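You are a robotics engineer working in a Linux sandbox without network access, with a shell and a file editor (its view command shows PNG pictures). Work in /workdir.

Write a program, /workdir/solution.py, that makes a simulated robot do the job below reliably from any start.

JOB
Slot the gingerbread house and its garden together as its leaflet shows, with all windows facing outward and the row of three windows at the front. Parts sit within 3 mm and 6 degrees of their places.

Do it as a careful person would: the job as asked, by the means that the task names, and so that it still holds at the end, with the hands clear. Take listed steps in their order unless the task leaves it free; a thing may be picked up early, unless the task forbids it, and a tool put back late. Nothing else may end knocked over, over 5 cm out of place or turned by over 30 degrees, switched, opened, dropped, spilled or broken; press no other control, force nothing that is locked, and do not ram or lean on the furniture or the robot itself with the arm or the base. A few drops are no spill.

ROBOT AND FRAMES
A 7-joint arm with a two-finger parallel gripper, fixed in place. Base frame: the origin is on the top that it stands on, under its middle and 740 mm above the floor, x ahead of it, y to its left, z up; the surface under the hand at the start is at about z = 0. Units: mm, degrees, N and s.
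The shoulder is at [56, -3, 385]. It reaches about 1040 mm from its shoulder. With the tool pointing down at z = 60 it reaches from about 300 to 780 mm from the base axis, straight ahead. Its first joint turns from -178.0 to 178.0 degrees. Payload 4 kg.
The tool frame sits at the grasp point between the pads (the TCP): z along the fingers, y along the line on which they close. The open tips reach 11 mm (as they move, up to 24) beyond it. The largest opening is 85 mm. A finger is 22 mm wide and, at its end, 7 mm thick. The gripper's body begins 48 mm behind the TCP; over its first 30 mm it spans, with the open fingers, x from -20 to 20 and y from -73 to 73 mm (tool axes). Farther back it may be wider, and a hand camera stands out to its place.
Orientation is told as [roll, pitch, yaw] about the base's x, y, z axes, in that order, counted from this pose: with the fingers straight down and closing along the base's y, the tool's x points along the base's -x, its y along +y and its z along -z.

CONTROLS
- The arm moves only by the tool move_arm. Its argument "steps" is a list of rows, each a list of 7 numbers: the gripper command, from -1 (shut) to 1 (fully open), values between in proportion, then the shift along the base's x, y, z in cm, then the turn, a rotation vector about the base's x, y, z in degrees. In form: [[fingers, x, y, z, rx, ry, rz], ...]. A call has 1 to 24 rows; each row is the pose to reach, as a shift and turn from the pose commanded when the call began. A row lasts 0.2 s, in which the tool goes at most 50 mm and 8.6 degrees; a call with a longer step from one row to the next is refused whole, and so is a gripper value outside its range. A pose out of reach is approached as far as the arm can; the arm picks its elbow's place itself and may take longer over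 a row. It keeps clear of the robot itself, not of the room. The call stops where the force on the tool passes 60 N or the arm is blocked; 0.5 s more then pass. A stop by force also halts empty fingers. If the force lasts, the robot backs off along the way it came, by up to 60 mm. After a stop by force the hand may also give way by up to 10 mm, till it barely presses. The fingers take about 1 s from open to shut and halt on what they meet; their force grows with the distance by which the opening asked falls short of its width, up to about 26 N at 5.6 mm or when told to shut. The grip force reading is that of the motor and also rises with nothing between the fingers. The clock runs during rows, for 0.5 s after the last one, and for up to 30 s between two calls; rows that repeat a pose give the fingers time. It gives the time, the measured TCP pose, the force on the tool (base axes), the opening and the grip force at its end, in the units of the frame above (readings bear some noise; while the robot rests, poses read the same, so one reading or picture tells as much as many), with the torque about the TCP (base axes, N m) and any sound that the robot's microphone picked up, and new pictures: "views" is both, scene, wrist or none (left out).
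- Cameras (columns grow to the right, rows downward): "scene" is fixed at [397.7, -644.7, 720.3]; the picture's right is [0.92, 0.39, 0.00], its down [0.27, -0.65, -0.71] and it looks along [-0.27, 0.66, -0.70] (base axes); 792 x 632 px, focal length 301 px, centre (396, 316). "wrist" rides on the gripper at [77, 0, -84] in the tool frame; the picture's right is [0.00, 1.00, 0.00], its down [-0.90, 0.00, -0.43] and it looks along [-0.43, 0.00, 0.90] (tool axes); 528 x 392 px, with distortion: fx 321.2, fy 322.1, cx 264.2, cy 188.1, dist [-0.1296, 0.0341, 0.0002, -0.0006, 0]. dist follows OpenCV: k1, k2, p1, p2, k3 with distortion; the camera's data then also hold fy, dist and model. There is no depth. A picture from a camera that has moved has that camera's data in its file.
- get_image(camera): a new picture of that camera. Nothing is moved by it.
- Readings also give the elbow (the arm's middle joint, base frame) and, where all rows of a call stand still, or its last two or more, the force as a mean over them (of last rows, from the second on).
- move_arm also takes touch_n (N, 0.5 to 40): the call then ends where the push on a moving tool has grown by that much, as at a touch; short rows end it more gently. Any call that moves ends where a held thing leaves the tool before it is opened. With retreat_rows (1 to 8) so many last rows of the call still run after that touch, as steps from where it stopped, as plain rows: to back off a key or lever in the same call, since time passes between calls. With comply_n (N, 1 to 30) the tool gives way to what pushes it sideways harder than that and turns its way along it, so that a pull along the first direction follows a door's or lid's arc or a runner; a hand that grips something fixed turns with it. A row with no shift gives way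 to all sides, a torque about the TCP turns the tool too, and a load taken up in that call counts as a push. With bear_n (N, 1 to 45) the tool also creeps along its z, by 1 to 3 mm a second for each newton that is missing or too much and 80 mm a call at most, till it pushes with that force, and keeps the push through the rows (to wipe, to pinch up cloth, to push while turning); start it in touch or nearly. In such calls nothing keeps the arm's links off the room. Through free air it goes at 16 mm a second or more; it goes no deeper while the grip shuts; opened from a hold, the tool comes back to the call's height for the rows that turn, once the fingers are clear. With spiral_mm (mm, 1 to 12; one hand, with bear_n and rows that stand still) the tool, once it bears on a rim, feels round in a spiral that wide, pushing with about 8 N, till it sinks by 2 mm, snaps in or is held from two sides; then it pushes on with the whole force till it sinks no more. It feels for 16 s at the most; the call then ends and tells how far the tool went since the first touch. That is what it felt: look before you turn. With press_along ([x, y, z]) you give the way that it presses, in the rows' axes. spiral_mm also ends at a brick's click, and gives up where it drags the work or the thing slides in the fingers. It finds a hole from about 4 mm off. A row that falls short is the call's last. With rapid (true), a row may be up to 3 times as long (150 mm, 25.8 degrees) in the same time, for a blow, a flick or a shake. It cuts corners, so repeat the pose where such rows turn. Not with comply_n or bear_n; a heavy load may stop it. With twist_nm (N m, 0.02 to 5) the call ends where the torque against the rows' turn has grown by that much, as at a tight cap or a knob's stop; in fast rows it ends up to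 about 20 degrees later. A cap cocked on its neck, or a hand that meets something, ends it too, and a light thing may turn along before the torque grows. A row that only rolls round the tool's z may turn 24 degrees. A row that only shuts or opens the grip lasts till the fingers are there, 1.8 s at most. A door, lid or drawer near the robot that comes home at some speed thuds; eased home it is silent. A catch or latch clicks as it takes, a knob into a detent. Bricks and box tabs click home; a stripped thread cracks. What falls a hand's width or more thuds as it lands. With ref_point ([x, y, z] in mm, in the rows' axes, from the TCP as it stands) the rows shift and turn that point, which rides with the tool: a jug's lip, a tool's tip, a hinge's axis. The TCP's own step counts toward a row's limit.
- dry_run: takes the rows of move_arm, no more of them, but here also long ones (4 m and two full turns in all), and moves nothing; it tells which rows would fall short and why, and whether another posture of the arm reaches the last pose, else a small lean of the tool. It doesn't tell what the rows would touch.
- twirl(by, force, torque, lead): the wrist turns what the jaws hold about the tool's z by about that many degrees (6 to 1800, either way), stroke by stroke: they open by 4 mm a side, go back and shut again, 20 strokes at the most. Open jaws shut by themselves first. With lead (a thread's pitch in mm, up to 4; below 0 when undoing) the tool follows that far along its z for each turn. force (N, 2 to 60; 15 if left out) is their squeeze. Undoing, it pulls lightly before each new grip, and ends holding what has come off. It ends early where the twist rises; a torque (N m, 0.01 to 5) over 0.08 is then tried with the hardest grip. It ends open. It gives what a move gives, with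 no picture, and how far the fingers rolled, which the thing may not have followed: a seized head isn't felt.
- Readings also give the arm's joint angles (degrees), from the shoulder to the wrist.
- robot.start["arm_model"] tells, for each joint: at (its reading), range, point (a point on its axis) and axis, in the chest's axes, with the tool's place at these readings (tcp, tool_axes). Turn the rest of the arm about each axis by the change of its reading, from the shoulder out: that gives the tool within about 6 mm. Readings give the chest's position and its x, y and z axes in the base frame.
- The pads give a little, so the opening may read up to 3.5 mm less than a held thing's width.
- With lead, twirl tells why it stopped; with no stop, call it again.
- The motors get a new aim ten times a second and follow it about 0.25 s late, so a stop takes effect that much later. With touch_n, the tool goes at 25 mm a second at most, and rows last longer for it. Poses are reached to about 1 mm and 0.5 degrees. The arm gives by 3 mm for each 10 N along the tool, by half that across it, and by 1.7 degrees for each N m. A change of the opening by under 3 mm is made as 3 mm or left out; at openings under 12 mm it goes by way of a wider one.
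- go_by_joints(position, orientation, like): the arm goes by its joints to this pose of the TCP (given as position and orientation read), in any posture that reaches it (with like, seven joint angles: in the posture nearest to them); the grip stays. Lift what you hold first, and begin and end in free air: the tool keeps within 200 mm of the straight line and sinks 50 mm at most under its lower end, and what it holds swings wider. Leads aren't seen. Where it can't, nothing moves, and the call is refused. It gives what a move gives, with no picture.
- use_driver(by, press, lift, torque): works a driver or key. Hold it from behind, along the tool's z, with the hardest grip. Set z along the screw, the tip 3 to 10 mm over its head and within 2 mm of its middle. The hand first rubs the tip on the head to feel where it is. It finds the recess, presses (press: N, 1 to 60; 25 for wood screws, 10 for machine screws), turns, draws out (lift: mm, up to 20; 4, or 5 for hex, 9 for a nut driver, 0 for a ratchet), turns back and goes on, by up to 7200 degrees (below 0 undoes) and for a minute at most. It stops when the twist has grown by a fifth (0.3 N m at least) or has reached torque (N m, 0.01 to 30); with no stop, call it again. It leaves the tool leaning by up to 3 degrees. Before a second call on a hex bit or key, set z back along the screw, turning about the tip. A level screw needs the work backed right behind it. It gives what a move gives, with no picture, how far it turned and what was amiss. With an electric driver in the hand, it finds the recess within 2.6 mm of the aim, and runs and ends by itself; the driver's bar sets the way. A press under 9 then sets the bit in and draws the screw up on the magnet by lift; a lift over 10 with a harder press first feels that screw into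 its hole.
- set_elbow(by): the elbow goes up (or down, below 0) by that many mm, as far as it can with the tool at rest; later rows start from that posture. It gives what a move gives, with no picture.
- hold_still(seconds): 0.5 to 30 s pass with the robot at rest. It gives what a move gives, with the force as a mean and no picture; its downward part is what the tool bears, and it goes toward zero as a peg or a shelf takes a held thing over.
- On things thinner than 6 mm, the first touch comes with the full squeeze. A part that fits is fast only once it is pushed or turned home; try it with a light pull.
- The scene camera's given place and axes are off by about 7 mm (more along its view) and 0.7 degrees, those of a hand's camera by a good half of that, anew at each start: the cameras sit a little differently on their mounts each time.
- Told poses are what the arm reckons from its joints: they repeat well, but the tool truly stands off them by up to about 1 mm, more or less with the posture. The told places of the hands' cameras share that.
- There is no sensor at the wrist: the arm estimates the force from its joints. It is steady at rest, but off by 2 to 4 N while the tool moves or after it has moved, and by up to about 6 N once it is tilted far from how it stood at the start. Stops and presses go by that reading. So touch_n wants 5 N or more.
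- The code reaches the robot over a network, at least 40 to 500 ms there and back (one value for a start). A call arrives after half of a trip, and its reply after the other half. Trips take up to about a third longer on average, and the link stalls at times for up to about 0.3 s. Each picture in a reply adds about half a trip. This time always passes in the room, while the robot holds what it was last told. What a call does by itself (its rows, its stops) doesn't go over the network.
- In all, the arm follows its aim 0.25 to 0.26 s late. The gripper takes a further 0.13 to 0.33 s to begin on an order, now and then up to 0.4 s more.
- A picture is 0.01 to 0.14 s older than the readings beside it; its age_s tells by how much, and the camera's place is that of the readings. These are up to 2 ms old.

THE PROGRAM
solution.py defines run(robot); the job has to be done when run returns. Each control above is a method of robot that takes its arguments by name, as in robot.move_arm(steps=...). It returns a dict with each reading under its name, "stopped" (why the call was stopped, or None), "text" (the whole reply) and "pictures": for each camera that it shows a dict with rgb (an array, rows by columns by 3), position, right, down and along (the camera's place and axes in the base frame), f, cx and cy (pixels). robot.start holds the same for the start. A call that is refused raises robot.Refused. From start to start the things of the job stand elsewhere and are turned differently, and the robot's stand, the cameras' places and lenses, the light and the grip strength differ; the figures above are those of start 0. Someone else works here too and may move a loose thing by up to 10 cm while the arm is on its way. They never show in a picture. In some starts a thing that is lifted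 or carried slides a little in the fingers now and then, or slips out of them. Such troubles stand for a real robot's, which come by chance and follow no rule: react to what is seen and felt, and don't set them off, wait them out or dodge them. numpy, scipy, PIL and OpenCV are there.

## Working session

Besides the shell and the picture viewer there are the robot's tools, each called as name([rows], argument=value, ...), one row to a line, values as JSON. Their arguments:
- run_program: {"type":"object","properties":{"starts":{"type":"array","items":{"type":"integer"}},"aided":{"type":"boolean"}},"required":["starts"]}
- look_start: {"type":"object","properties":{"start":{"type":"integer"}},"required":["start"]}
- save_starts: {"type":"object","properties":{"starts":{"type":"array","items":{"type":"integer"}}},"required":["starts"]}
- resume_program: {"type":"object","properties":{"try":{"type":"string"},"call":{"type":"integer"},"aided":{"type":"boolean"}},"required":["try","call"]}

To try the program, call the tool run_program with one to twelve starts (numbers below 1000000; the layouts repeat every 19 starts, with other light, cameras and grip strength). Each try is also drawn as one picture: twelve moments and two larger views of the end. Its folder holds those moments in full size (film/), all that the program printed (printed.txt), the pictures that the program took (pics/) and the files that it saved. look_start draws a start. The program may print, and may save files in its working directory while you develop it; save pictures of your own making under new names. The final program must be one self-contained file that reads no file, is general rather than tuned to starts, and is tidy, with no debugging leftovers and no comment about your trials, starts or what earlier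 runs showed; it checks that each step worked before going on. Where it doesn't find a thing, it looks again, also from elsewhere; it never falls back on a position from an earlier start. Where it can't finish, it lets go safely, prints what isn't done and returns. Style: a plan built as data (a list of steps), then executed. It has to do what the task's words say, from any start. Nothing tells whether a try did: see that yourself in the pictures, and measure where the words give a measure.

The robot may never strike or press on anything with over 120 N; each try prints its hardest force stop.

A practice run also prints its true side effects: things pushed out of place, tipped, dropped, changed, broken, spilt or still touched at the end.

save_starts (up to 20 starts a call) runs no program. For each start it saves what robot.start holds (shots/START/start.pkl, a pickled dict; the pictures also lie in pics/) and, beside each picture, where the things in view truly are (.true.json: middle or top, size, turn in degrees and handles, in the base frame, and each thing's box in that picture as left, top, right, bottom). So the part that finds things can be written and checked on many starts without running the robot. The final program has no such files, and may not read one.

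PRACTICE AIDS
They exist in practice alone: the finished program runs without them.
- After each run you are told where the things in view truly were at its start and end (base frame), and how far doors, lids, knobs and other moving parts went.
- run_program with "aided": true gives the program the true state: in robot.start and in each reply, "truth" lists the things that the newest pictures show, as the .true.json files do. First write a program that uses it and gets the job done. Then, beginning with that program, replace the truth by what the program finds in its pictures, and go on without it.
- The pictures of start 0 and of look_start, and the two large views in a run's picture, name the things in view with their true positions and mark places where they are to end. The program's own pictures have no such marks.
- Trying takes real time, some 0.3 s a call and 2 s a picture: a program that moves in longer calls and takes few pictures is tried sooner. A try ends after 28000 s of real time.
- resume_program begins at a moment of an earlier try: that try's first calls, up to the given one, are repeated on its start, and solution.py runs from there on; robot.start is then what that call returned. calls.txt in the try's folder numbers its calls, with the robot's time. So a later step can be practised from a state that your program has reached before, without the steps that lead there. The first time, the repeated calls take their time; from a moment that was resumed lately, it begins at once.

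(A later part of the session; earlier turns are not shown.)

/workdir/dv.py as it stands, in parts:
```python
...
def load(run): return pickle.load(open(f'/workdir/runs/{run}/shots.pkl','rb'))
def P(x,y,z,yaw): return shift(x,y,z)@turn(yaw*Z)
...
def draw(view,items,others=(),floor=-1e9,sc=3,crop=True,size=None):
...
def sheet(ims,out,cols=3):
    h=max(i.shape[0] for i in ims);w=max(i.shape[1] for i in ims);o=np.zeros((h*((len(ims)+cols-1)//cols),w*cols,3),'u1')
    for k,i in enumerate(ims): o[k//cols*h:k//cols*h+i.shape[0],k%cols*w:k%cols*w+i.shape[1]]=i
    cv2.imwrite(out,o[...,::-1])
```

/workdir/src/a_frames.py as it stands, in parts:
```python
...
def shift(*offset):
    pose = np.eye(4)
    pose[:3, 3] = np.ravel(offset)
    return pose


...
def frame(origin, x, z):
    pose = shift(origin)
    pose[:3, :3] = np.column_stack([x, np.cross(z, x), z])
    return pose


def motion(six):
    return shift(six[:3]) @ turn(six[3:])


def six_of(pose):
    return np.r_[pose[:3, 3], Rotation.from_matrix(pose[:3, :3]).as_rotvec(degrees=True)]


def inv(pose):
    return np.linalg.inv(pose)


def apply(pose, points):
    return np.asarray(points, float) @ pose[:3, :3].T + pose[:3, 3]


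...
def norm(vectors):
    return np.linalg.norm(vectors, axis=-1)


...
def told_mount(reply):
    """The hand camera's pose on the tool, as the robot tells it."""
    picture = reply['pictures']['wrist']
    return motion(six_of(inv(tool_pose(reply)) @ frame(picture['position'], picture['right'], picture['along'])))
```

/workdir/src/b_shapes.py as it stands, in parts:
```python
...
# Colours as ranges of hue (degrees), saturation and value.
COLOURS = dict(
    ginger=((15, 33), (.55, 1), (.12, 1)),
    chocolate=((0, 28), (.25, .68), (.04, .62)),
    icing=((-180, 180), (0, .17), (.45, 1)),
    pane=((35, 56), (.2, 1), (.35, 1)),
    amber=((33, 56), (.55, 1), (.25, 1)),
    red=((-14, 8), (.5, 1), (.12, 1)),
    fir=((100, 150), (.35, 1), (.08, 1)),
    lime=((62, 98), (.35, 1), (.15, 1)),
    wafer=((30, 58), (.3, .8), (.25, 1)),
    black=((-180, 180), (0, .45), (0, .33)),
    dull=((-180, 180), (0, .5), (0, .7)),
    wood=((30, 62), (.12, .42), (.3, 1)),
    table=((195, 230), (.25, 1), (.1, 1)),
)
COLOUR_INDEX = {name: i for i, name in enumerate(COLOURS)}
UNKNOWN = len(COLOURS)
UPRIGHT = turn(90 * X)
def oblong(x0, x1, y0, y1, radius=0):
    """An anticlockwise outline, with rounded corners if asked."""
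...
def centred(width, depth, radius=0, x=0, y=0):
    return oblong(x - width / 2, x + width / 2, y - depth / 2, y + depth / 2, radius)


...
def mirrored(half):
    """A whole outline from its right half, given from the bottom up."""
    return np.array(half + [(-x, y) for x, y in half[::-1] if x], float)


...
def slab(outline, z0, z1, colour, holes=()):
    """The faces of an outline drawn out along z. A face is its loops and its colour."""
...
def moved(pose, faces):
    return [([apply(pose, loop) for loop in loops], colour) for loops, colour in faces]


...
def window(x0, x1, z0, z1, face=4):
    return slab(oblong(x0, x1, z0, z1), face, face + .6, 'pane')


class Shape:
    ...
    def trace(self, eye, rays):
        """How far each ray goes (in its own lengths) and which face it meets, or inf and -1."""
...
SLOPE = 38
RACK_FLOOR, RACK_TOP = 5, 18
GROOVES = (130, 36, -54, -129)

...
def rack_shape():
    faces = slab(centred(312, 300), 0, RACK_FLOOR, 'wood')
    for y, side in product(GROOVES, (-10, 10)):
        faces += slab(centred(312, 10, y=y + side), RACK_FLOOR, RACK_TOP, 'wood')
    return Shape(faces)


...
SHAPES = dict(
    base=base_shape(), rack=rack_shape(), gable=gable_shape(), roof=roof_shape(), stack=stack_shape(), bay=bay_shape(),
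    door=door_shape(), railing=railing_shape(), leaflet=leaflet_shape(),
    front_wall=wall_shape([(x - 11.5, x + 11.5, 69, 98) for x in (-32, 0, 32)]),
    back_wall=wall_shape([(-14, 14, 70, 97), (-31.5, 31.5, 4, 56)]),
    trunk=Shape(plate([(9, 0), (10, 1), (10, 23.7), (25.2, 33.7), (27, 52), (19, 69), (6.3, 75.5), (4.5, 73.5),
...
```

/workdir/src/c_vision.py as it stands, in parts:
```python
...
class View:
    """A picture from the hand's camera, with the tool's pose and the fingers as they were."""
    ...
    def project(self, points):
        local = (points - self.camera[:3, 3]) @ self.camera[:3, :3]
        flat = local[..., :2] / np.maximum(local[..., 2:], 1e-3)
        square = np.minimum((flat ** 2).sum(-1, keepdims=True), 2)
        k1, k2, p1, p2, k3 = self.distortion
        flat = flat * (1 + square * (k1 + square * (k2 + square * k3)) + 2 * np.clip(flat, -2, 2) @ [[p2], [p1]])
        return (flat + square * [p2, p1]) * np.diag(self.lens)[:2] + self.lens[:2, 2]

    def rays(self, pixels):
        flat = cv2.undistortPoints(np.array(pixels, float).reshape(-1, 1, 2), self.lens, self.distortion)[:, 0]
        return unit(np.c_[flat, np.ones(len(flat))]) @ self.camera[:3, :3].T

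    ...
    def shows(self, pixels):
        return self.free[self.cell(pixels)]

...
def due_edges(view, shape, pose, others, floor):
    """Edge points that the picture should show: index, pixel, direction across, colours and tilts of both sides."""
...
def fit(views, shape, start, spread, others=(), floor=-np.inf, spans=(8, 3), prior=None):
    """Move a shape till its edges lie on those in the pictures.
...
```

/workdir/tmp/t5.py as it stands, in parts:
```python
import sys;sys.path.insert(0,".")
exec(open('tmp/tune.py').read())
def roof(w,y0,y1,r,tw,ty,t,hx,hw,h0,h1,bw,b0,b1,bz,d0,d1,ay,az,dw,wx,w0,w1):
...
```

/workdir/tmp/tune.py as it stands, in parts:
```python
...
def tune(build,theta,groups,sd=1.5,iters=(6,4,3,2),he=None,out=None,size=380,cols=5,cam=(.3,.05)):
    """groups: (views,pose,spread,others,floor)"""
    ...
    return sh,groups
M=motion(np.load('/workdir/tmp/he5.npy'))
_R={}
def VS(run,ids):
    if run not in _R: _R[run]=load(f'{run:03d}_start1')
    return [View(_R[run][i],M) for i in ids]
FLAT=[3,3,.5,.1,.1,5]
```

```bash
cd /workdir; python - <<'E'
exec(open('dv.py').read())
ims=[]
for r,ids in (('015_start9',(3,4,5)),('015_start18',(2,3,4)),('014_start7',(5,6,7))):
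    S=load(r)
    for i in ids: ims.append(np.ascontiguousarray(S[i]['pictures']['wrist']['rgb'][::-1,::-1,:3]));print(r,i,S[i]['position'])
sheet(ims,'tmp/a.png')
for n,k,o in pickle.load(open(f'runs/014_start7/log.pkl','rb'))[8:11]: print(o['text'][-420:])
print([j for j in pickle.load(open('shots/9/start.pkl','rb'))['arm_model']['range']])
E
```

```text
015_start9 3 [382.0, 102.7, 360.5]
015_start9 4 [226.5, 324.6, 360.9]
015_start9 5 [-84.8, 690.6, 310.8]
015_start18 2 [396.1, 0.2, 360.5]
015_start18 3 [303.7, 254.2, 361.0]
015_start18 4 [69.6, 389.9, 360.2]
014_start7 5 [-20.1, 395.4, 360.7]
014_start7 6 [-159.5, 359.8, 361.2]
014_start7 7 [-368.4, 129.3, 360.2]
, 0.0, -0.02]
width: 85.1
grasp_force: 0.1
joint angles: [59.6, 36.5, -98.5, 116.8, 62.3, 61.9, -67.9]
elbow: [194.9, 205.0, 727.0]
out of reach, approached as far as the arm can: row 7 (row 7: the arm would meet the robot's body; short by 18.0 mm and 3.0 degrees)
joints allow a turn about the tool's z of: [0.0, -260.0]
chest position: [-0.0, 0.2, 384.7]
chest axes: [[1.0, 0.0, 0.0], [0.0, 1.0, 0.0], [0.0, 0.0, 1.0]]
time_s: 32.6
position: [-159.1, 359.9, 361.1]
orientation: [-0.1, 25.3, -66.0]
wrist_force: [-0.2, 0.0, 0.3]
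moment: [0.13, 0.0, -0.02]
width: 85.1
grasp_force: 0.1
joint angles: [59.4, 36.6, -98.5, 116.9, 62.3, 61.8, -67.9]
elbow: [196.0, 205.0, 726.0]
out of reach, approached as far as the arm can: row 1
chest position: [-0.0, 0.2, 384.7]
chest axes: [[1.0, 0.0, 0.0], [0.0, 1.0, 0.0], [0.0, 0.0, 1.0]]
, 0.16, 0.1]
width: 85.1
grasp_force: 0.0
joint angles: [108.9, 53.7, -107.7, 113.6, 74.0, 79.8, -69.6]
elbow: [-36.1, 322.0, 639.1]
out of reach, approached as far as the arm can: row 13 (row 13: the arm would meet the robot's body; short by 24.0 mm and 3.0 degrees)
joints allow a turn about the tool's z of: [0.0, 0.0]
chest position: [-0.0, 0.2, 384.7]
chest axes: [[1.0, 0.0, 0.0], [0.0, 1.0, 0.0], [0.0, 0.0, 1.0]]
[[-175.0, 175.0], [-126.0, 126.0], [-175.0, 175.0], [2.0, 145.0], [-175.0, 175.0], [-117.0, 117.0], [-175.0, 175.0]]
```

View /workdir/shots/9/pics/000_scene.png

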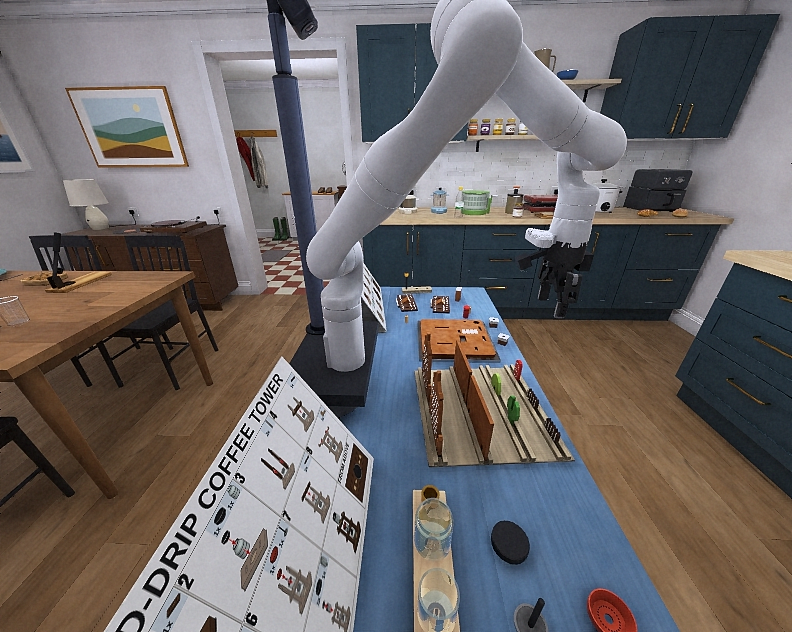

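```bash
cd /workdir; python - <<'E'
exec(open('dv.py').read())
ims=[]
for s in (1,3,5,7,8,9,12,16,18):
    p=pickle.load(open(f'shots/{s}/start.pkl','rb'))['pictures']['scene'];im=np.ascontiguousarray(p['rgb'][...,:3])
    C=frame(p['position'],p['right'],p['along'])
    def pr(q): l=apply(inv(C),q);return tuple(np.round(l[:2]/l[2]*p['f']+[p['cx'],p['cy']]).astype(int))
    for x in (-200,-100,0):
        cv2.line(im,pr([x,-300,0]),pr([x,300,0]),(255,255,0),1)
    for y in (-200,0,100,200,300):
        cv2.line(im,pr([-200,y,0]),pr([0,y,0]),(255,0,0) if y else (0,255,0),1)
    c=pr([-50,100,150]);im=cv2.getRectSubPix(im,(260,300),(float(c[0]),float(c[1])));im=cv2.resize(im,None,fx=1.3,fy=1.3);cv2.putText(im,str(s),(5,25),0,.8,(255,0,255),2);ims.append(im)
sheet(ims,'tmp/a.png',5)
E
```

```text
(no output)
```

View /workdir/tmp/a.png

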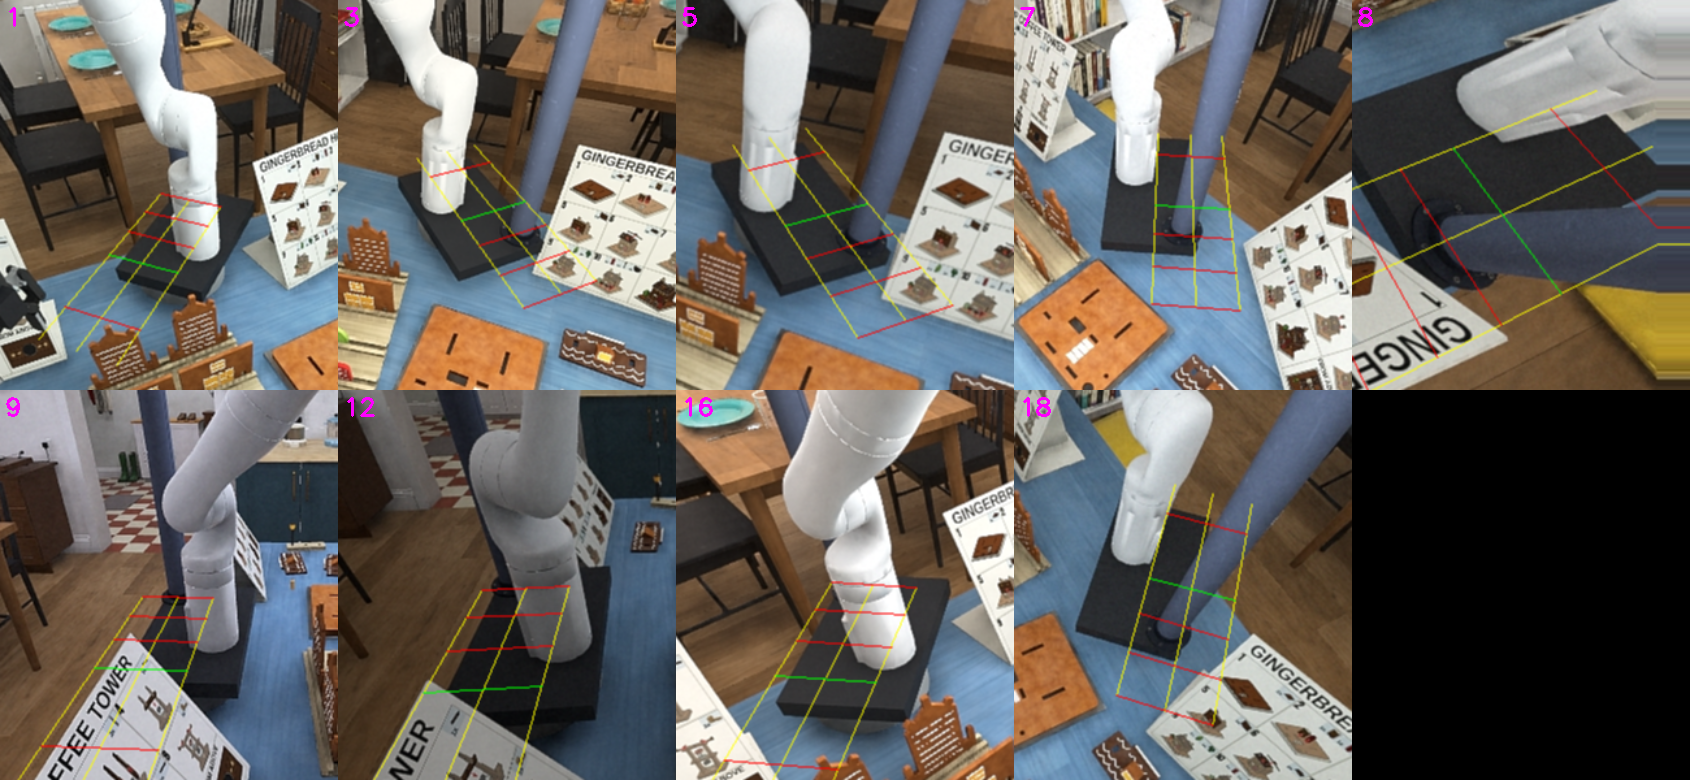

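```bash
cd /workdir
cat > tmp/data.py <<'E'
exec(open('/workdir/dv.py').read())
RUNS=['014_start%d'%s for s in (0,3,4,7,10,13)]+['015_start%d'%s for s in (16,18,9)]
KIND={'gingerbread base':'base','gingerbread gable':'gable','gingerbread front wall':'front_wall','gingerbread back wall':'back_wall','gingerbread roof':'roof','chimney stack':'stack','wafer chimney pot':'pot','biscuit railing':'railing','iced biscuit door':'door','gingerbread bay window':'bay','tree trunk biscuit':'trunk','tree crown biscuit':'crown','liquorice lamp post':'lamp'}
def truth(S):
    d={}
    for s in S:
        T=s['truth'];T=T['things'] if isinstance(T,dict) else T
        for t in T: d[t['name'],tuple(t['centre'])]=t
    out=[]
    for t in d.values():
        k=KIND.get(t['name'],'pillar_box' if 'pillar' in t['name'] or 'post box' in t['name'] else t['name'])
        p=P(*t['centre'][:2],t['foot_top_z'][0],t['yaw'])
        out.append((k,p@shift(0,2,0) if k=='roof' else p))
    return out
def calib(S,mount,B):
    for spans in ((20,10,4),(4,2)):
        V=[View(s,mount) for s in S];obs=[]
        for v in V:
            f=fit([v],SHAPES['base'],B,[9,9,9,2,2,2],spans=spans)
            if f.quality>.5 and f.count>250: obs.append((v.tool,inv(v.camera)@f.pose,f.spread+np.diag([.3,.3,.3,.1,.1,.06])**2))
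        def res(p): return np.array([np.linalg.solve(np.linalg.cholesky(c),six_of(inv(B@motion(p[6:]))@T@mount@motion(p[:6])@o)) for T,o,c in obs])
        r=least_squares(lambda p:np.r_[res(p).ravel(),p[:6]/[6,6,6,1,1,1],(B@motion(p[6:]))[2,3]/1],np.zeros(12));mount=mount@motion(r.x[:6]);B=B@motion(r.x[6:])
    return mount,B,len(obs),res(0*r.x).std(0)
E
python - <<'E'
exec(open('/workdir/tmp/data.py').read())
C={}
for r in RUNS:
    S=load(r);T=truth(S);m0=told_mount(S[0]);B0=dict(T)['base']
    m,B,n,sd=calib(S,m0,B0);C[r]=(m,B);print(r,len(S),len(T),n,six_of(inv(m0)@m),six_of(inv(B0)@B),sd)
print(sorted({k for k,_ in T}));pickle.dump(C,open('tmp/cal.pkl','wb'))
E
```

```text
014_start0 18 16 9 [ 3.92  0.65 -2.51 -0.42 -0.24  0.04] [-0.23  0.8  -0.37 -0.11  0.02  0.38] [0.57 0.45 1.21 0.64 1.03 0.76]
014_start3 19 16 10 [-4.02  0.34  4.55  0.04 -0.03  0.01] [-0.3   1.28  0.21 -0.1   0.1  -0.01] [1.04 1.13 2.23 1.16 1.07 1.02]
014_start4 19 16 10 [ 4.6   0.16 -0.31 -0.   -0.19 -0.36] [ 1.06  0.04 -0.25 -0.2  -0.02  0.02] [0.94 1.03 1.49 1.24 1.31 1.06]
014_start7 19 16 10 [ 2.97 -3.95 -0.22  0.01  0.11  0.08] [ 0.59  1.46 -0.25 -0.08  0.   -0.46] [0.88 1.46 1.66 1.21 1.43 0.78]
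014_start10 18 16 10 [-1.69  0.84  3.82  0.04 -0.28 -0.15] [ 0.24  1.56  0.15 -0.04  0.    0.02] [1.44 1.14 1.79 1.22 1.34 0.99]
014_start13 19 16 8 [ 0.59  1.7   2.24 -0.14 -0.42  0.47] [-0.17  0.42 -0.11 -0.14  0.02  0.09] [1.09 0.81 0.78 0.8  0.91 0.94]
015_start16 19 16 11 [-0.03  5.71 -5.14 -0.28 -0.43 -0.33] [-0.58  1.48  0.26 -0.07  0.06  0.42] [1.47 0.35 1.32 0.66 0.86 0.65]
015_start18 15 16 8 [ 1.75 -1.31  3.8  -0.23 -0.34 -0.14] [ 0.9   0.35  0.02 -0.19  0.05 -0.28] [0.56 0.59 0.68 1.09 1.29 1.33]
015_start9 17 18 10 [ 6.41  4.24 -7.18 -0.1   0.27  0.09] [ 0.23  0.65  0.17 -0.14  0.02 -0.05] [1.29 0.56 0.91 1.2  1.19 0.64]
['back_wall', 'base', 'bay', 'crown', 'door', 'front_wall', 'gable', 'lamp', 'pot', 'railing', 'roof', 'stack', 'trunk']
```

```bash
cd /workdir; python - <<'E'
exec(open('/workdir/tmp/data.py').read())
C=pickle.load(open('tmp/cal.pkl','rb'))
from collections import defaultdict
names=list(COLOURS);ims=[]
st=defaultdict(list)
for r in RUNS:
    S=load(r);T=truth(S);m,B=C[r];D=B@inv(dict(T)['base']);V=[View(s,m) for s in S];sc=[(SHAPES[k],shift((B-dict(T)['base'])[:3,3]*.7)@p) for k,p in T]
    g=[p for k,p in T if k=='gable'];g.sort(key=lambda p:(inv(g[0])@p)[0,3]) if 0 else None
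    g0=g[0] if (inv(g[0])@g[1])[0,3]>0 else g[1]
    sc.append((SHAPES['rack'],g0@shift(75,-130,-5)));kinds=[k for k,_ in T]+['rack']
    loc=defaultdict(list)
    for v in V:
        px=np.mgrid[0:392:2,0:528:2].reshape(2,-1).T[:,::-1];d,w,c,n=v.trace(v.rays(px),sc)
        lab=(w*20+c).reshape(196,264).astype('f4');ok=(cv2.erode(lab,np.ones((3,3)))==cv2.dilate(lab,np.ones((3,3)))).ravel()&v.shows(px)&(w>=0)
        hsv=cv2.cvtColor(cv2.GaussianBlur(v.rgb,(0,0),.6),cv2.COLOR_RGB2HSV)[::2,::2].reshape(-1,3)
        for l in np.unique(lab.ravel()[ok]):
            k=ok&(lab.ravel()==l);loc[kinds[int(l)//20],names[int(l)%20]]+=list(np.c_[hsv[k],v.maps[int(l)%20][::2,::2].ravel()[k]])
    for k,a in loc.items(): a=np.array(a);a[:,0]=(a[:,0]+90)%360-90;st[k].append((np.percentile(a[:,:3],[15,50,85],axis=0),a[:,3].mean(),len(a)))
    ims.append((V[np.argmin([norm(v.camera[:2,3]-apply(B,(270,-80,0))[:2]) for v in V[:-6]])].rgb[::-1,::-1]*255).astype('u1'))
for k in sorted(st):
    a=np.array([x[0] for x in st[k]]);print(k,'H',a[:,0,0].min().round(),np.median(a[:,1,0]).round(),a[:,2,0].max().round(),'S',*np.round([a[:,0,1].min(),np.median(a[:,1,1]),a[:,2,1].max()],2),'V',*np.round([a[:,0,2].min(),np.median(a[:,1,2]),a[:,2,2].max()],2),np.array([x[1] for x in st[k]]))
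sheet(ims,'tmp/a.png')
E
```

```text
('back_wall', 'ginger') H 22.0 25.0 27.0 S 0.65 0.73 0.78 V 0.28 0.41 0.77 [1.   1.   1.   0.99 0.99 1.   1.   1.   1.  ]
('back_wall', 'pane') H 33.0 36.0 42.0 S 0.31 0.46 0.83 V 0.54 0.76 0.91 [0.95 1.   0.97 1.   0.99 1.   1.   1.  ]
('base', 'dull') H 22.0 37.0 166.0 S 0.02 0.1 0.19 V 0.3 0.43 0.55 [1. 1. 1. 1. 1. 1. 1. 1. 1.]
('base', 'ginger') H 24.0 26.0 29.0 S 0.6 0.68 0.74 V 0.59 0.77 0.89 [1.   1.   1.   1.   1.   1.   1.   1.   0.99]
('base', 'icing') H -15.0 64.0 214.0 S 0.0 0.01 0.05 V 0.77 0.95 1.0 [1. 1. 1. 1. 1. 1. 1. 1. 1.]
('bay', 'ginger') H 20.0 23.0 25.0 S 0.55 0.65 0.71 V 0.21 0.35 0.46 [1.   0.97 1.   0.96 1.   1.   1.   1.   0.91]
('bay', 'icing') H -19.0 94.0 214.0 S 0.0 0.01 0.07 V 0.79 0.96 1.0 [1. 1. 1. 1. 1. 1. 1. 1. 1.]
('bay', 'pane') H 31.0 36.0 42.0 S 0.27 0.39 0.72 V 0.53 0.67 0.91 [1.   1.   0.91 0.99 1.   1.   1.   0.97]
('crown', 'lime') H 74.0 76.0 79.0 S 0.45 0.56 0.63 V 0.49 0.75 0.98 [0.98]
('door', 'red') H 3.0 6.0 12.0 S 0.49 0.72 0.81 V 0.43 0.63 0.89 [0.95 0.95 0.89 0.94 0.9  0.92 0.93 0.98 0.93]
('front_wall', 'ginger') H 22.0 24.0 26.0 S 0.65 0.72 0.78 V 0.27 0.39 0.74 [0.99 0.99 0.97 0.99 1.   1.   0.99 0.98 0.99]
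('front_wall', 'pane') H 36.0 37.0 41.0 S 0.32 0.48 0.62 V 0.61 0.72 0.87 [1. 1. 1.]
('gable', 'ginger') H 22.0 24.0 26.0 S 0.35 0.68 0.78 V 0.29 0.45 0.64 [0.77 0.75 0.75 0.75 0.79 0.81 0.74 0.8  0.75]
('lamp', 'amber') H 33.0 34.0 34.0 S 0.6 0.61 0.62 V 0.62 0.65 0.67 [0.99]
('lamp', 'black') H -12.0 7.0 37.0 S 0.06 0.08 0.17 V 0.15 0.19 0.23 [0.98]
('pot', 'chocolate') H 22.0 24.0 26.0 S 0.53 0.54 0.56 V 0.47 0.48 0.49 [1.]
('pot', 'wafer') H 30.0 33.0 38.0 S 0.48 0.59 0.62 V 0.38 0.58 0.76 [1.   1.   1.   1.   1.   1.   1.   1.   0.91]
('rack', 'wood') H 36.0 40.0 51.0 S 0.21 0.31 0.35 V 0.42 0.67 0.85 [0.97 0.98 0.98 0.98 0.97 0.98 0.97 0.98 0.98]
('railing', 'chocolate') H 19.0 22.0 28.0 S 0.3 0.57 0.64 V 0.15 0.23 0.34 [0.98 0.99 0.97 0.98 0.97 0.99 1.   0.99 0.96]
('railing', 'icing') H 29.0 35.0 39.0 S 0.17 0.25 0.3 V 0.22 0.3 0.36 [0.2  0.27 0.  ]
('roof', 'chocolate') H 19.0 21.0 24.0 S 0.17 0.46 0.55 V 0.32 0.44 0.66 [0.95 0.84 0.9  0.92 0.9  0.9  0.86 0.92 0.84]
('roof', 'ginger') H 23.0 25.0 27.0 S 0.67 0.72 0.75 V 0.35 0.68 0.85 [1.   1.   1.   1.   1.   1.   0.98 1.   1.  ]
('roof', 'pane') H 42.0 47.0 60.0 S 0.45 0.67 0.81 V 0.78 0.95 1.0 [1.   0.98 1.   1.   1.   1.   1.   1.   0.89]
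('stack', 'ginger') H 20.0 23.0 24.0 S 0.45 0.62 0.71 V 0.18 0.24 0.35 [0.95 0.74 0.99 1.   0.95 1.   0.93 0.99 0.94]
('stack', 'icing') H -10.0 75.0 201.0 S 0.0 0.02 0.08 V 0.59 0.95 1.0 [1.   1.   1.   0.99 0.99 1.   0.99 0.99 1.  ]
('trunk', 'fir') H 98.0 102.0 112.0 S 0.51 0.59 0.64 V 0.25 0.36 0.74 [0.98 0.99 0.96 0.98 0.96 0.99 0.97 1.   0.92]
```

View /workdir/tmp/a.png

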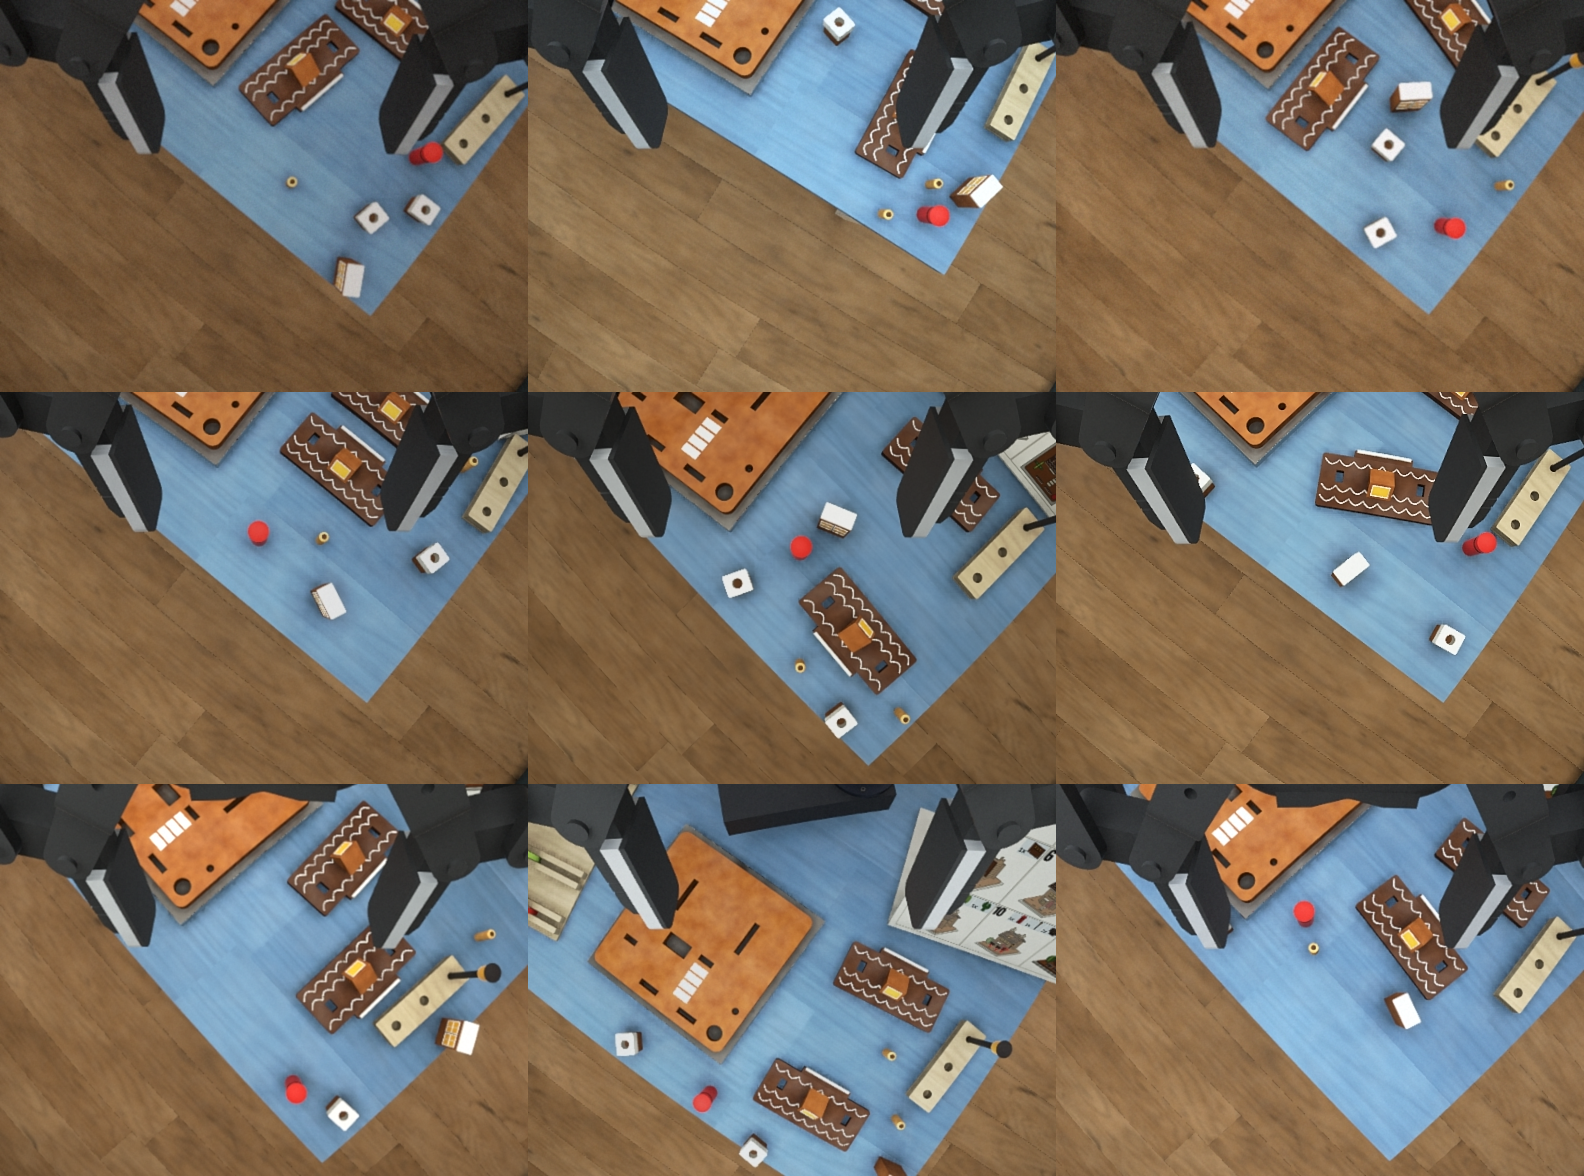

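```bash
cd /workdir; python - <<'E'
s=open('src/b_shapes.py').read()
a=s.index("COLOURS = dict(");b=s.index("COLOUR_INDEX")
s=s[:a]+'''COLOURS = dict(
    ginger=((18, 30), (.54, .95), (.12, 1)),
    chocolate=((12, 27), (.25, .66), (.06, .62)),
    icing=((-180, 180), (0, .17), (.45, 1)),
    pane=((33, 60), (.25, .9), (.45, 1)),
    amber=((31, 50), (.5, 1), (.3, 1)),
    red=((-10, 11), (.5, 1), (.15, 1)),
    fir=((94, 125), (.4, 1), (.1, 1)),
    lime=((66, 86), (.4, 1), (.2, 1)),
    wafer=((30, 44), (.38, .68), (.3, 1)),
    black=((-180, 180), (0, .4), (0, .33)),
    dull=((-180, 180), (0, .3), (.1, .7)),
    wood=((34, 54), (.17, .38), (.25, 1)),
    table=((195, 225), (.25, 1), (.1, 1)),
)
'''+s[b:]
open('src/b_shapes.py','w').write(s)
s=open('tmp/tune.py').read()
s=s.replace("exec(open('/workdir/dv.py').read())","exec(open('/workdir/tmp/data.py').read())")
s=s.replace("M=motion(np.load('/workdir/tmp/he5.npy'))","M=told_mount(load('013_start1')[0])@motion([3.91,-1.25,8.39,-0.06,-0.18,-0.57])\nM=calib(load('013_start1')[1:11],M,P(452.3,-158.5,0,49.15))[0]")
open('tmp/tune.py','w').write(s)
E
cat > tmp/t7.py <<'E'
exec(open('tmp/tune.py').read())
G=P(39,-328,5,47);V=VS(5,range(12,24))+VS(13,range(26,32))
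PL=[('gable',0,0),('gable',156,0),('front_wall',-2,-95),('back_wall',158,-95),('trunk',23,-183),('crown',133,-183),('railing',-22,-260),('railing',78,-260),('door',178,-260)]
sc=[(SHAPES[k],G@shift(x,y,0)) for k,x,y in PL]
for i,(k,x,y) in enumerate(PL):
    f=fit(V,sc[i][0],sc[i][1],[4,4,1,1,.3,2],sc[:i]+sc[i+1:],18);sc[i]=(sc[i][0],f.pose);print(k,six_of(inv(G)@f.pose),round(f.edges,2),round(f.colours,2),f.count)
def rack(w,d,fl,top,g0,g1,g2,g3,gw,rw,rl):
    faces = slab(centred(w, d), 0, fl, 'wood')
    for y, side in product((g0,g1,g2,g3), (-1, 1)): faces += slab(centred(rl, rw, y=y + side*(gw+rw)/2), fl+.01, top, 'wood')
    return faces
sh,g=tune(rack,dict(w=312,d=300,fl=5,top=18,g0=130,g1=36,g2=-54,g3=-129,gw=10,rw=10,rl=311),[(V,G@shift(75,-130,-5),FLAT,sc,-1)],sd=4,iters=(10,8,6,4,3,2))
print([six_of(inv(g[0][1])@p)[:3] for _,p in sc])
sheet([draw(V[i],[(sh,g[0][1])],sc,crop=False,size=790) for i in (1,6,13,16)],'tmp/a.png',2)
E
python tmp/t7.py
```

```text
gable [-0.19 -0.13 -0.03 -0.18 -0.04 -0.42] 0.9 0.84 1419
gable [155.71  -1.2    0.07  -0.1   -0.03  -0.48] 0.91 0.84 1420
front_wall [ -2.76 -94.87  -0.06   0.07  -0.1   -0.65] 0.94 0.93 2565
back_wall [157.15 -95.93  -0.05   0.08   0.01  -0.38] 0.93 0.95 2627
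trunk [  21.02 -184.58    0.2     0.45    0.35   -0.69] 0.81 0.89 1774
crown [ 131.65 -185.53    0.3     0.35   -0.55   -0.26] 0.88 0.98 1203
railing [ -24.31 -259.58    0.79    0.1     0.07   -0.37] 0.73 0.87 1171
railing [  75.69 -260.02    0.78    0.42    0.13   -0.49] 0.77 0.89 2504
door [ 175.91 -260.77   -0.03    0.24   -0.09   -0.15] 0.68 0.89 1437
w=318.17(0.18) d=308.58(0.21) fl=5.36(0.08) top=15.90(0.07) g0=129.92(0.10) g1=35.12(0.08) g2=-54.77(0.08) g3=-129.88(0.10) gw=9.85(0.02) rw=9.46(0.02) rl=319.18(0.17)
med res 0.219 poses [ 186.81 -360.82    0.19    0.05    0.     46.58] cam [0.11 0.17 0.12 0.02 0.03 0.03] H [-0.  0.  0. -0. -0. -0.]
[array([-77.94, 129.8 ,   4.66]), array([ 77.96, 129.86,   4.76]), array([-79.82,  35.03,   4.71]), array([80.09, 35.15,  4.73]), array([-55.38, -54.5 ,   5.06]), array([ 55.25, -54.64,   5.16]), array([-100.16, -129.82,    5.72]), array([  -0.16, -129.54,    5.71]), array([ 100.06, -129.55,    4.89])]
```

View /workdir/tmp/a.png

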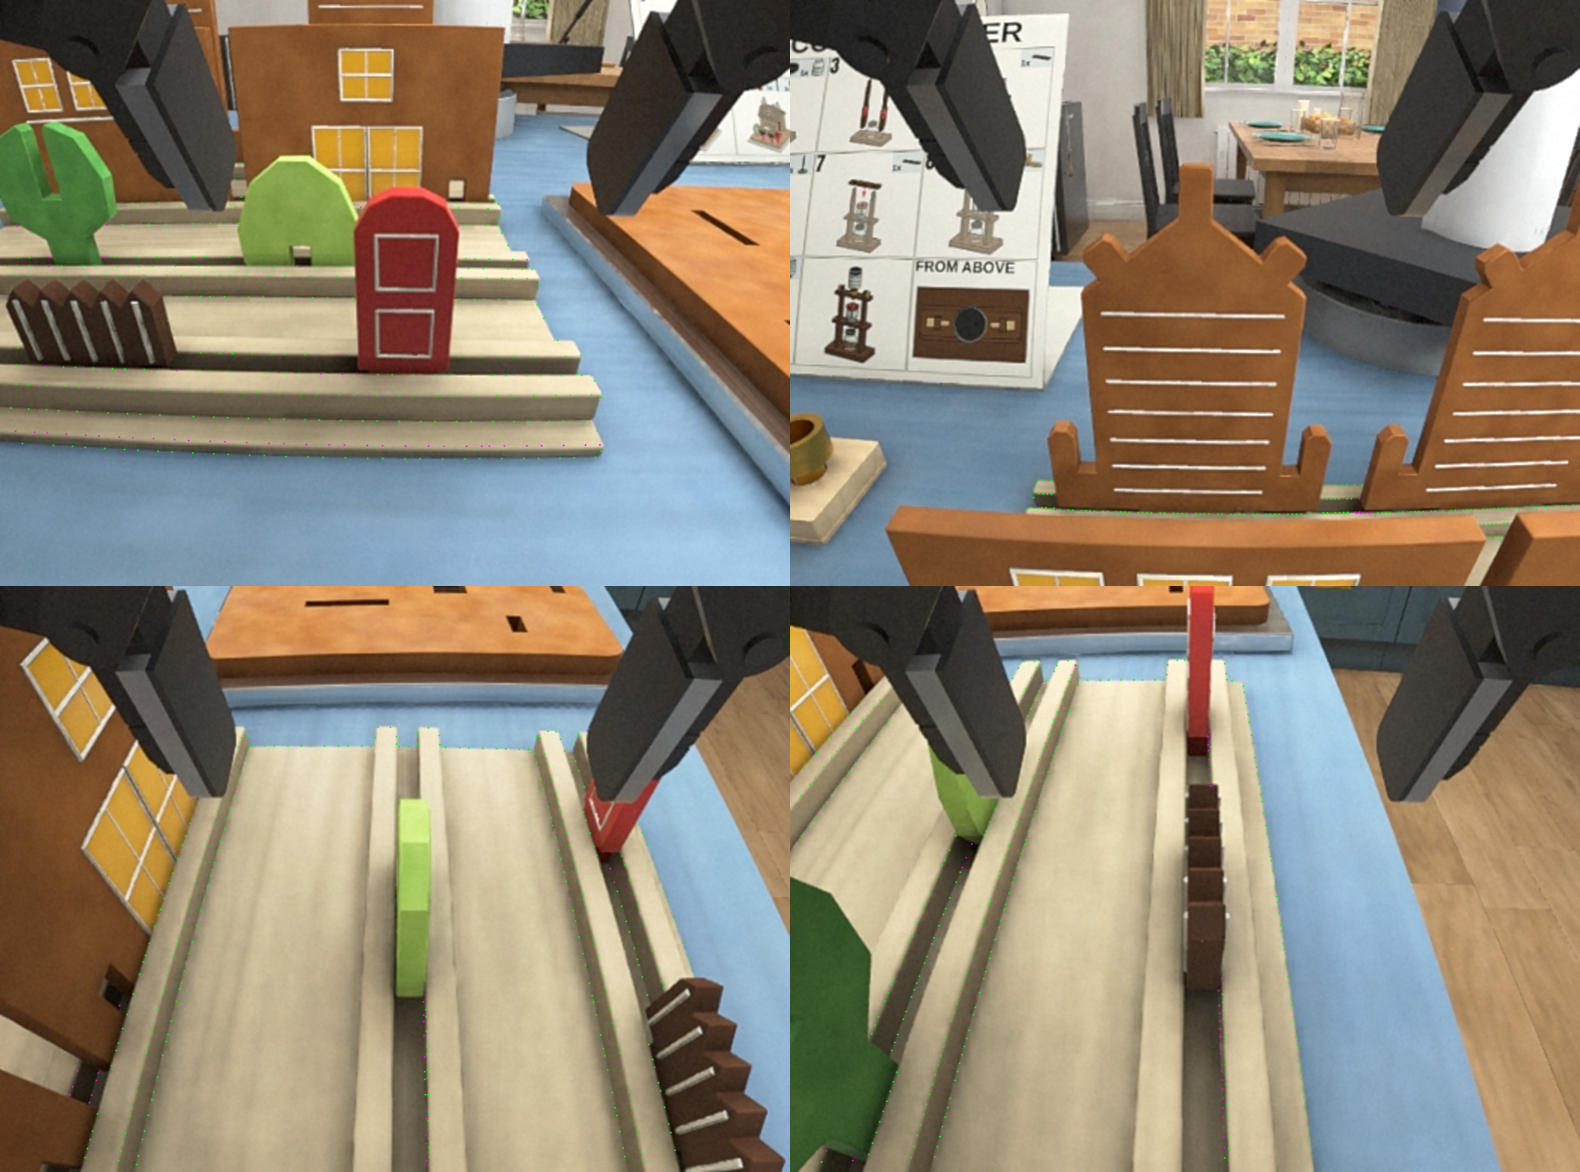

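```bash
cd /workdir; sed -i 's/RACK_FLOOR, RACK_TOP = 5, 18/RACK_FLOOR, RACK_TOP = 5, 16/; s/GROOVES = (130, 36, -54, -129)/GROOVES = (130, 35, -55, -130)/; s/slab(centred(312, 300), 0/slab(centred(319, 309), 0/; s/slab(centred(312, 10, y=y + side)/slab(centred(319, 9.5, y=y + side)/; s/product(GROOVES, (-10, 10))/product(GROOVES, (-9.7, 9.7))/' src/b_shapes.py
cat > tmp/t8.py <<'E'
exec(open('tmp/tune.py').read())
R=P(186.81,-360.82,0,46.58);V=VS(5,range(12,24))+VS(13,range(26,32))
PL=[('gable',-78,130),('gable',78,130),('front_wall',-80,35),('back_wall',80,35),('trunk',-55,-55),('crown',55,-55),('railing',-100,-130),('railing',0,-130),('door',100,-130)]
sc=[(SHAPES[k],R@shift(x,y,5)) for k,x,y in PL]+[(SHAPES['rack'],R)]
def grp(i,extra=()):
    vs=[v for v in V if v.shows(v.project(apply(sc[i][1],sc[i][0].middle))) and norm(v.camera[:3,3]-sc[i][1][:3,3])<330]+list(extra)
    return (vs,sc[i][1],[2,1,.15,.5,.05,1],sc[:i]+sc[i+1:],-1)
def pl(half,c,t,trim=()): return moved(UPRIGHT, slab(mirrored(half), -t/2, t/2, c) + list(trim))
def door(w,a,b,c,d,e,t,f,z0,z1,z2,z3,fw,fh):
    return pl([(10, 0), (11, 1), (11, 11.5), (w, 11.5), (w, a), (b, c), (d, e)], 'red',t,[face for u, v in ((z0,z1), (z2,z3)) for face in slab(oblong(-f,f, u, v), t/2+.01, t/2+fh, 'icing', [oblong(-f+fw, f-fw, u + fw, v - fw)])])
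def rail(w,a,b,t,bw,z0,z1,bt):
    return pl([(14, 0), (15, 1), (15, 11.5), (w, 11.5), (w, a), (20, b), (15, a), (10, b), (5, a), (0, b)], 'chocolate',t, [face for x in range(-20, 21, 10) for face in slab(oblong(x - bw, x + bw, z0, z1), -bt, bt, 'icing')])
def trunk(w,a,b,c,d,e,f,g,h,i,j,k,l,t): return pl([(9, 0), (w, 1), (w, a), (b,c), (d,e), (f,g), (h,i), (j,k),(j,l)], 'fir',t)
def crown(s,sz,a,b,c,d,e,f,g,h,i,t): return pl([(s, sz), (s, 2), (s+2, 0), (a, 0), (b,c), (d,e), (f,g), (h,i)], 'lime',t)
def gable(w,a,b,c,d,e,f,g,h,x1,z1,x2,z2,x3,z3,x4,z4,aw,az,top,t): return pl([(24, 0), (25, 1), (25, 11.5), (w, 11.5), (w,a), (b,c), (d,c), (e,f), (e,g),(h,g), (h, 129.2), (x1,z1), (x2,z2), (x3,z3), (x4,z4), (aw,az), (aw, top-1),(aw-1, top)],'ginger',t)
def wall(w,h,a,b,c,t,x,hw,z0,z1): return pl([(a-2, 0), (a, 2), (a, c), (b, c), (b, 2), (b+2, 0), (w, 0), (w, h)],'ginger',t,[f for k in (-x,0,x) for f in window(k-hw,k+hw,z0,z1)])
def bwall(w,h,t,hw,z0,z1,fw,z2,z3): return pl([(47.3, 0), (49.3, 2), (49.3, 25), (58.7, 25), (58.7, 2), (60.7, 0), (w, 0), (w, h)],'ginger',t,window(-hw,hw,z0,z1)+window(-fw,fw,z2,z3))
S6=lambda k:VS(6,[5*k])
ims=[]
for b,th,gs in ((door,dict(w=14,a=57.3,b=10.2,c=64,d=4,e=67.5,t=8,f=8.3,z0=17,z1=33.5,z2=40.3,z3=56.5,fw=1.4,fh=.8),[grp(8,S6(0))]),
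  (rail,dict(w=25,a=33,b=38,t=8,bw=.8,z0=12.5,z1=35,bt=5),[grp(6),grp(7)]),
  (trunk,dict(w=10,a=23.7,b=25.2,c=33.7,d=27,e=52,f=19,g=69,h=6.3,i=75.5,j=4.5,k=73.5,l=43,t=8),[grp(4,S6(2))]),
  (crown,dict(s=4.5,sz=20,a=18,b=26,c=12,d=27,e=28,f=19,g=47,h=6,i=58,t=8),[grp(5,S6(3))]),
  (gable,dict(w=66,a=55,b=62,c=61.3,d=55.5,e=52.5,f=58,g=36.5,h=43.5,x1=36,z1=135,x2=42.5,z2=143.3,x3=31.8,z3=151.7,x4=25.3,z4=143.5,aw=6,az=158.5,top=179,t=8),[grp(0),grp(1)]),
  (wall,dict(w=74,h=109,a=49.3,b=58.7,c=25,t=8,x=32,hw=11.5,z0=69,z1=98),[grp(2)]),(bwall,dict(w=74,h=109,t=8,hw=14,z0=70,z1=97,fw=31.5,z2=4,z3=56),[grp(3)])):
    print(b.__name__,[len(g[0]) for g in gs]);sh,g=tune(b,th,gs,sd=1,iters=(4,3,2,2));g=g[-1]
    best=sorted(g[0],key=lambda v:-(lambda d:len(d[0]) if d else 0)(due_edges(v,sh,g[1],g[3],-1)))[:2]
    ims+=[draw(v,[(sh,g[1])],g[3],sc=4,size=320) for v in best]
sheet(ims,'tmp/a.png',5)
E
python tmp/t8.py | grep -v '^med'
```

```text
door [7]
w=13.73(0.03) a=57.70(0.12) b=9.99(0.06) c=64.74(0.11) d=3.76(0.09) e=67.66(0.10) t=7.83(0.02) f=8.40(0.02) z0=17.67(0.11) z1=34.35(0.09) z2=40.49(0.09) z3=57.28(0.09) fw=0.81(0.03) fh=0.45(0.02)
rail [6, 8]
w=24.74(0.02) a=34.25(0.04) b=40.15(0.04) t=7.76(0.01) bw=0.67(0.01) z0=14.63(0.04) z1=36.64(0.04) bt=4.73(0.01)
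trunk [10]
w=9.73(0.03) a=23.35(0.14) b=24.89(0.05) c=33.11(0.13) d=26.86(0.04) e=51.03(0.15) f=18.97(0.05) g=69.07(0.13) h=6.77(0.02) i=75.01(0.12) j=4.88(0.02) k=72.49(0.14) l=42.71(0.12) t=7.92(0.02)
crown [11]
s=4.74(0.03) sz=20.56(0.20) a=17.94(0.30) b=25.68(0.06) c=10.44(0.27) d=26.79(0.05) e=28.30(0.23) f=18.73(0.06) g=48.29(0.19) h=5.96(0.06) i=58.01(0.18) t=7.72(0.02)
gable [3, 3]
w=64.99(0.07) a=56.51(0.16) b=61.05(0.10) c=61.64(0.07) d=55.71(0.08) e=52.83(0.06) f=57.87(0.14) g=36.59(0.07) h=43.46(0.05) x1=36.21(0.07) z1=134.95(0.09) x2=42.28(0.07) z2=145.61(0.07) x3=32.66(0.07) z3=151.95(0.07) x4=24.91(0.06) z4=143.68(0.07) aw=5.91(0.03) az=158.52(0.08) top=178.23(0.08) t=8.16(0.05)
wall [6]
w=73.78(0.11) h=108.74(0.19) a=49.27(0.09) b=58.88(0.10) c=25.46(0.23) t=7.71(0.11) x=31.99(0.05) hw=11.68(0.03) z0=68.42(0.20) z1=97.81(0.19)
bwall [8]
w=73.88(0.04) h=108.09(0.08) t=7.48(0.07) hw=14.66(0.03) z0=68.97(0.07) z1=96.20(0.08) fw=31.64(0.03) z2=4.00(1.00) z3=55.14(0.06)
```

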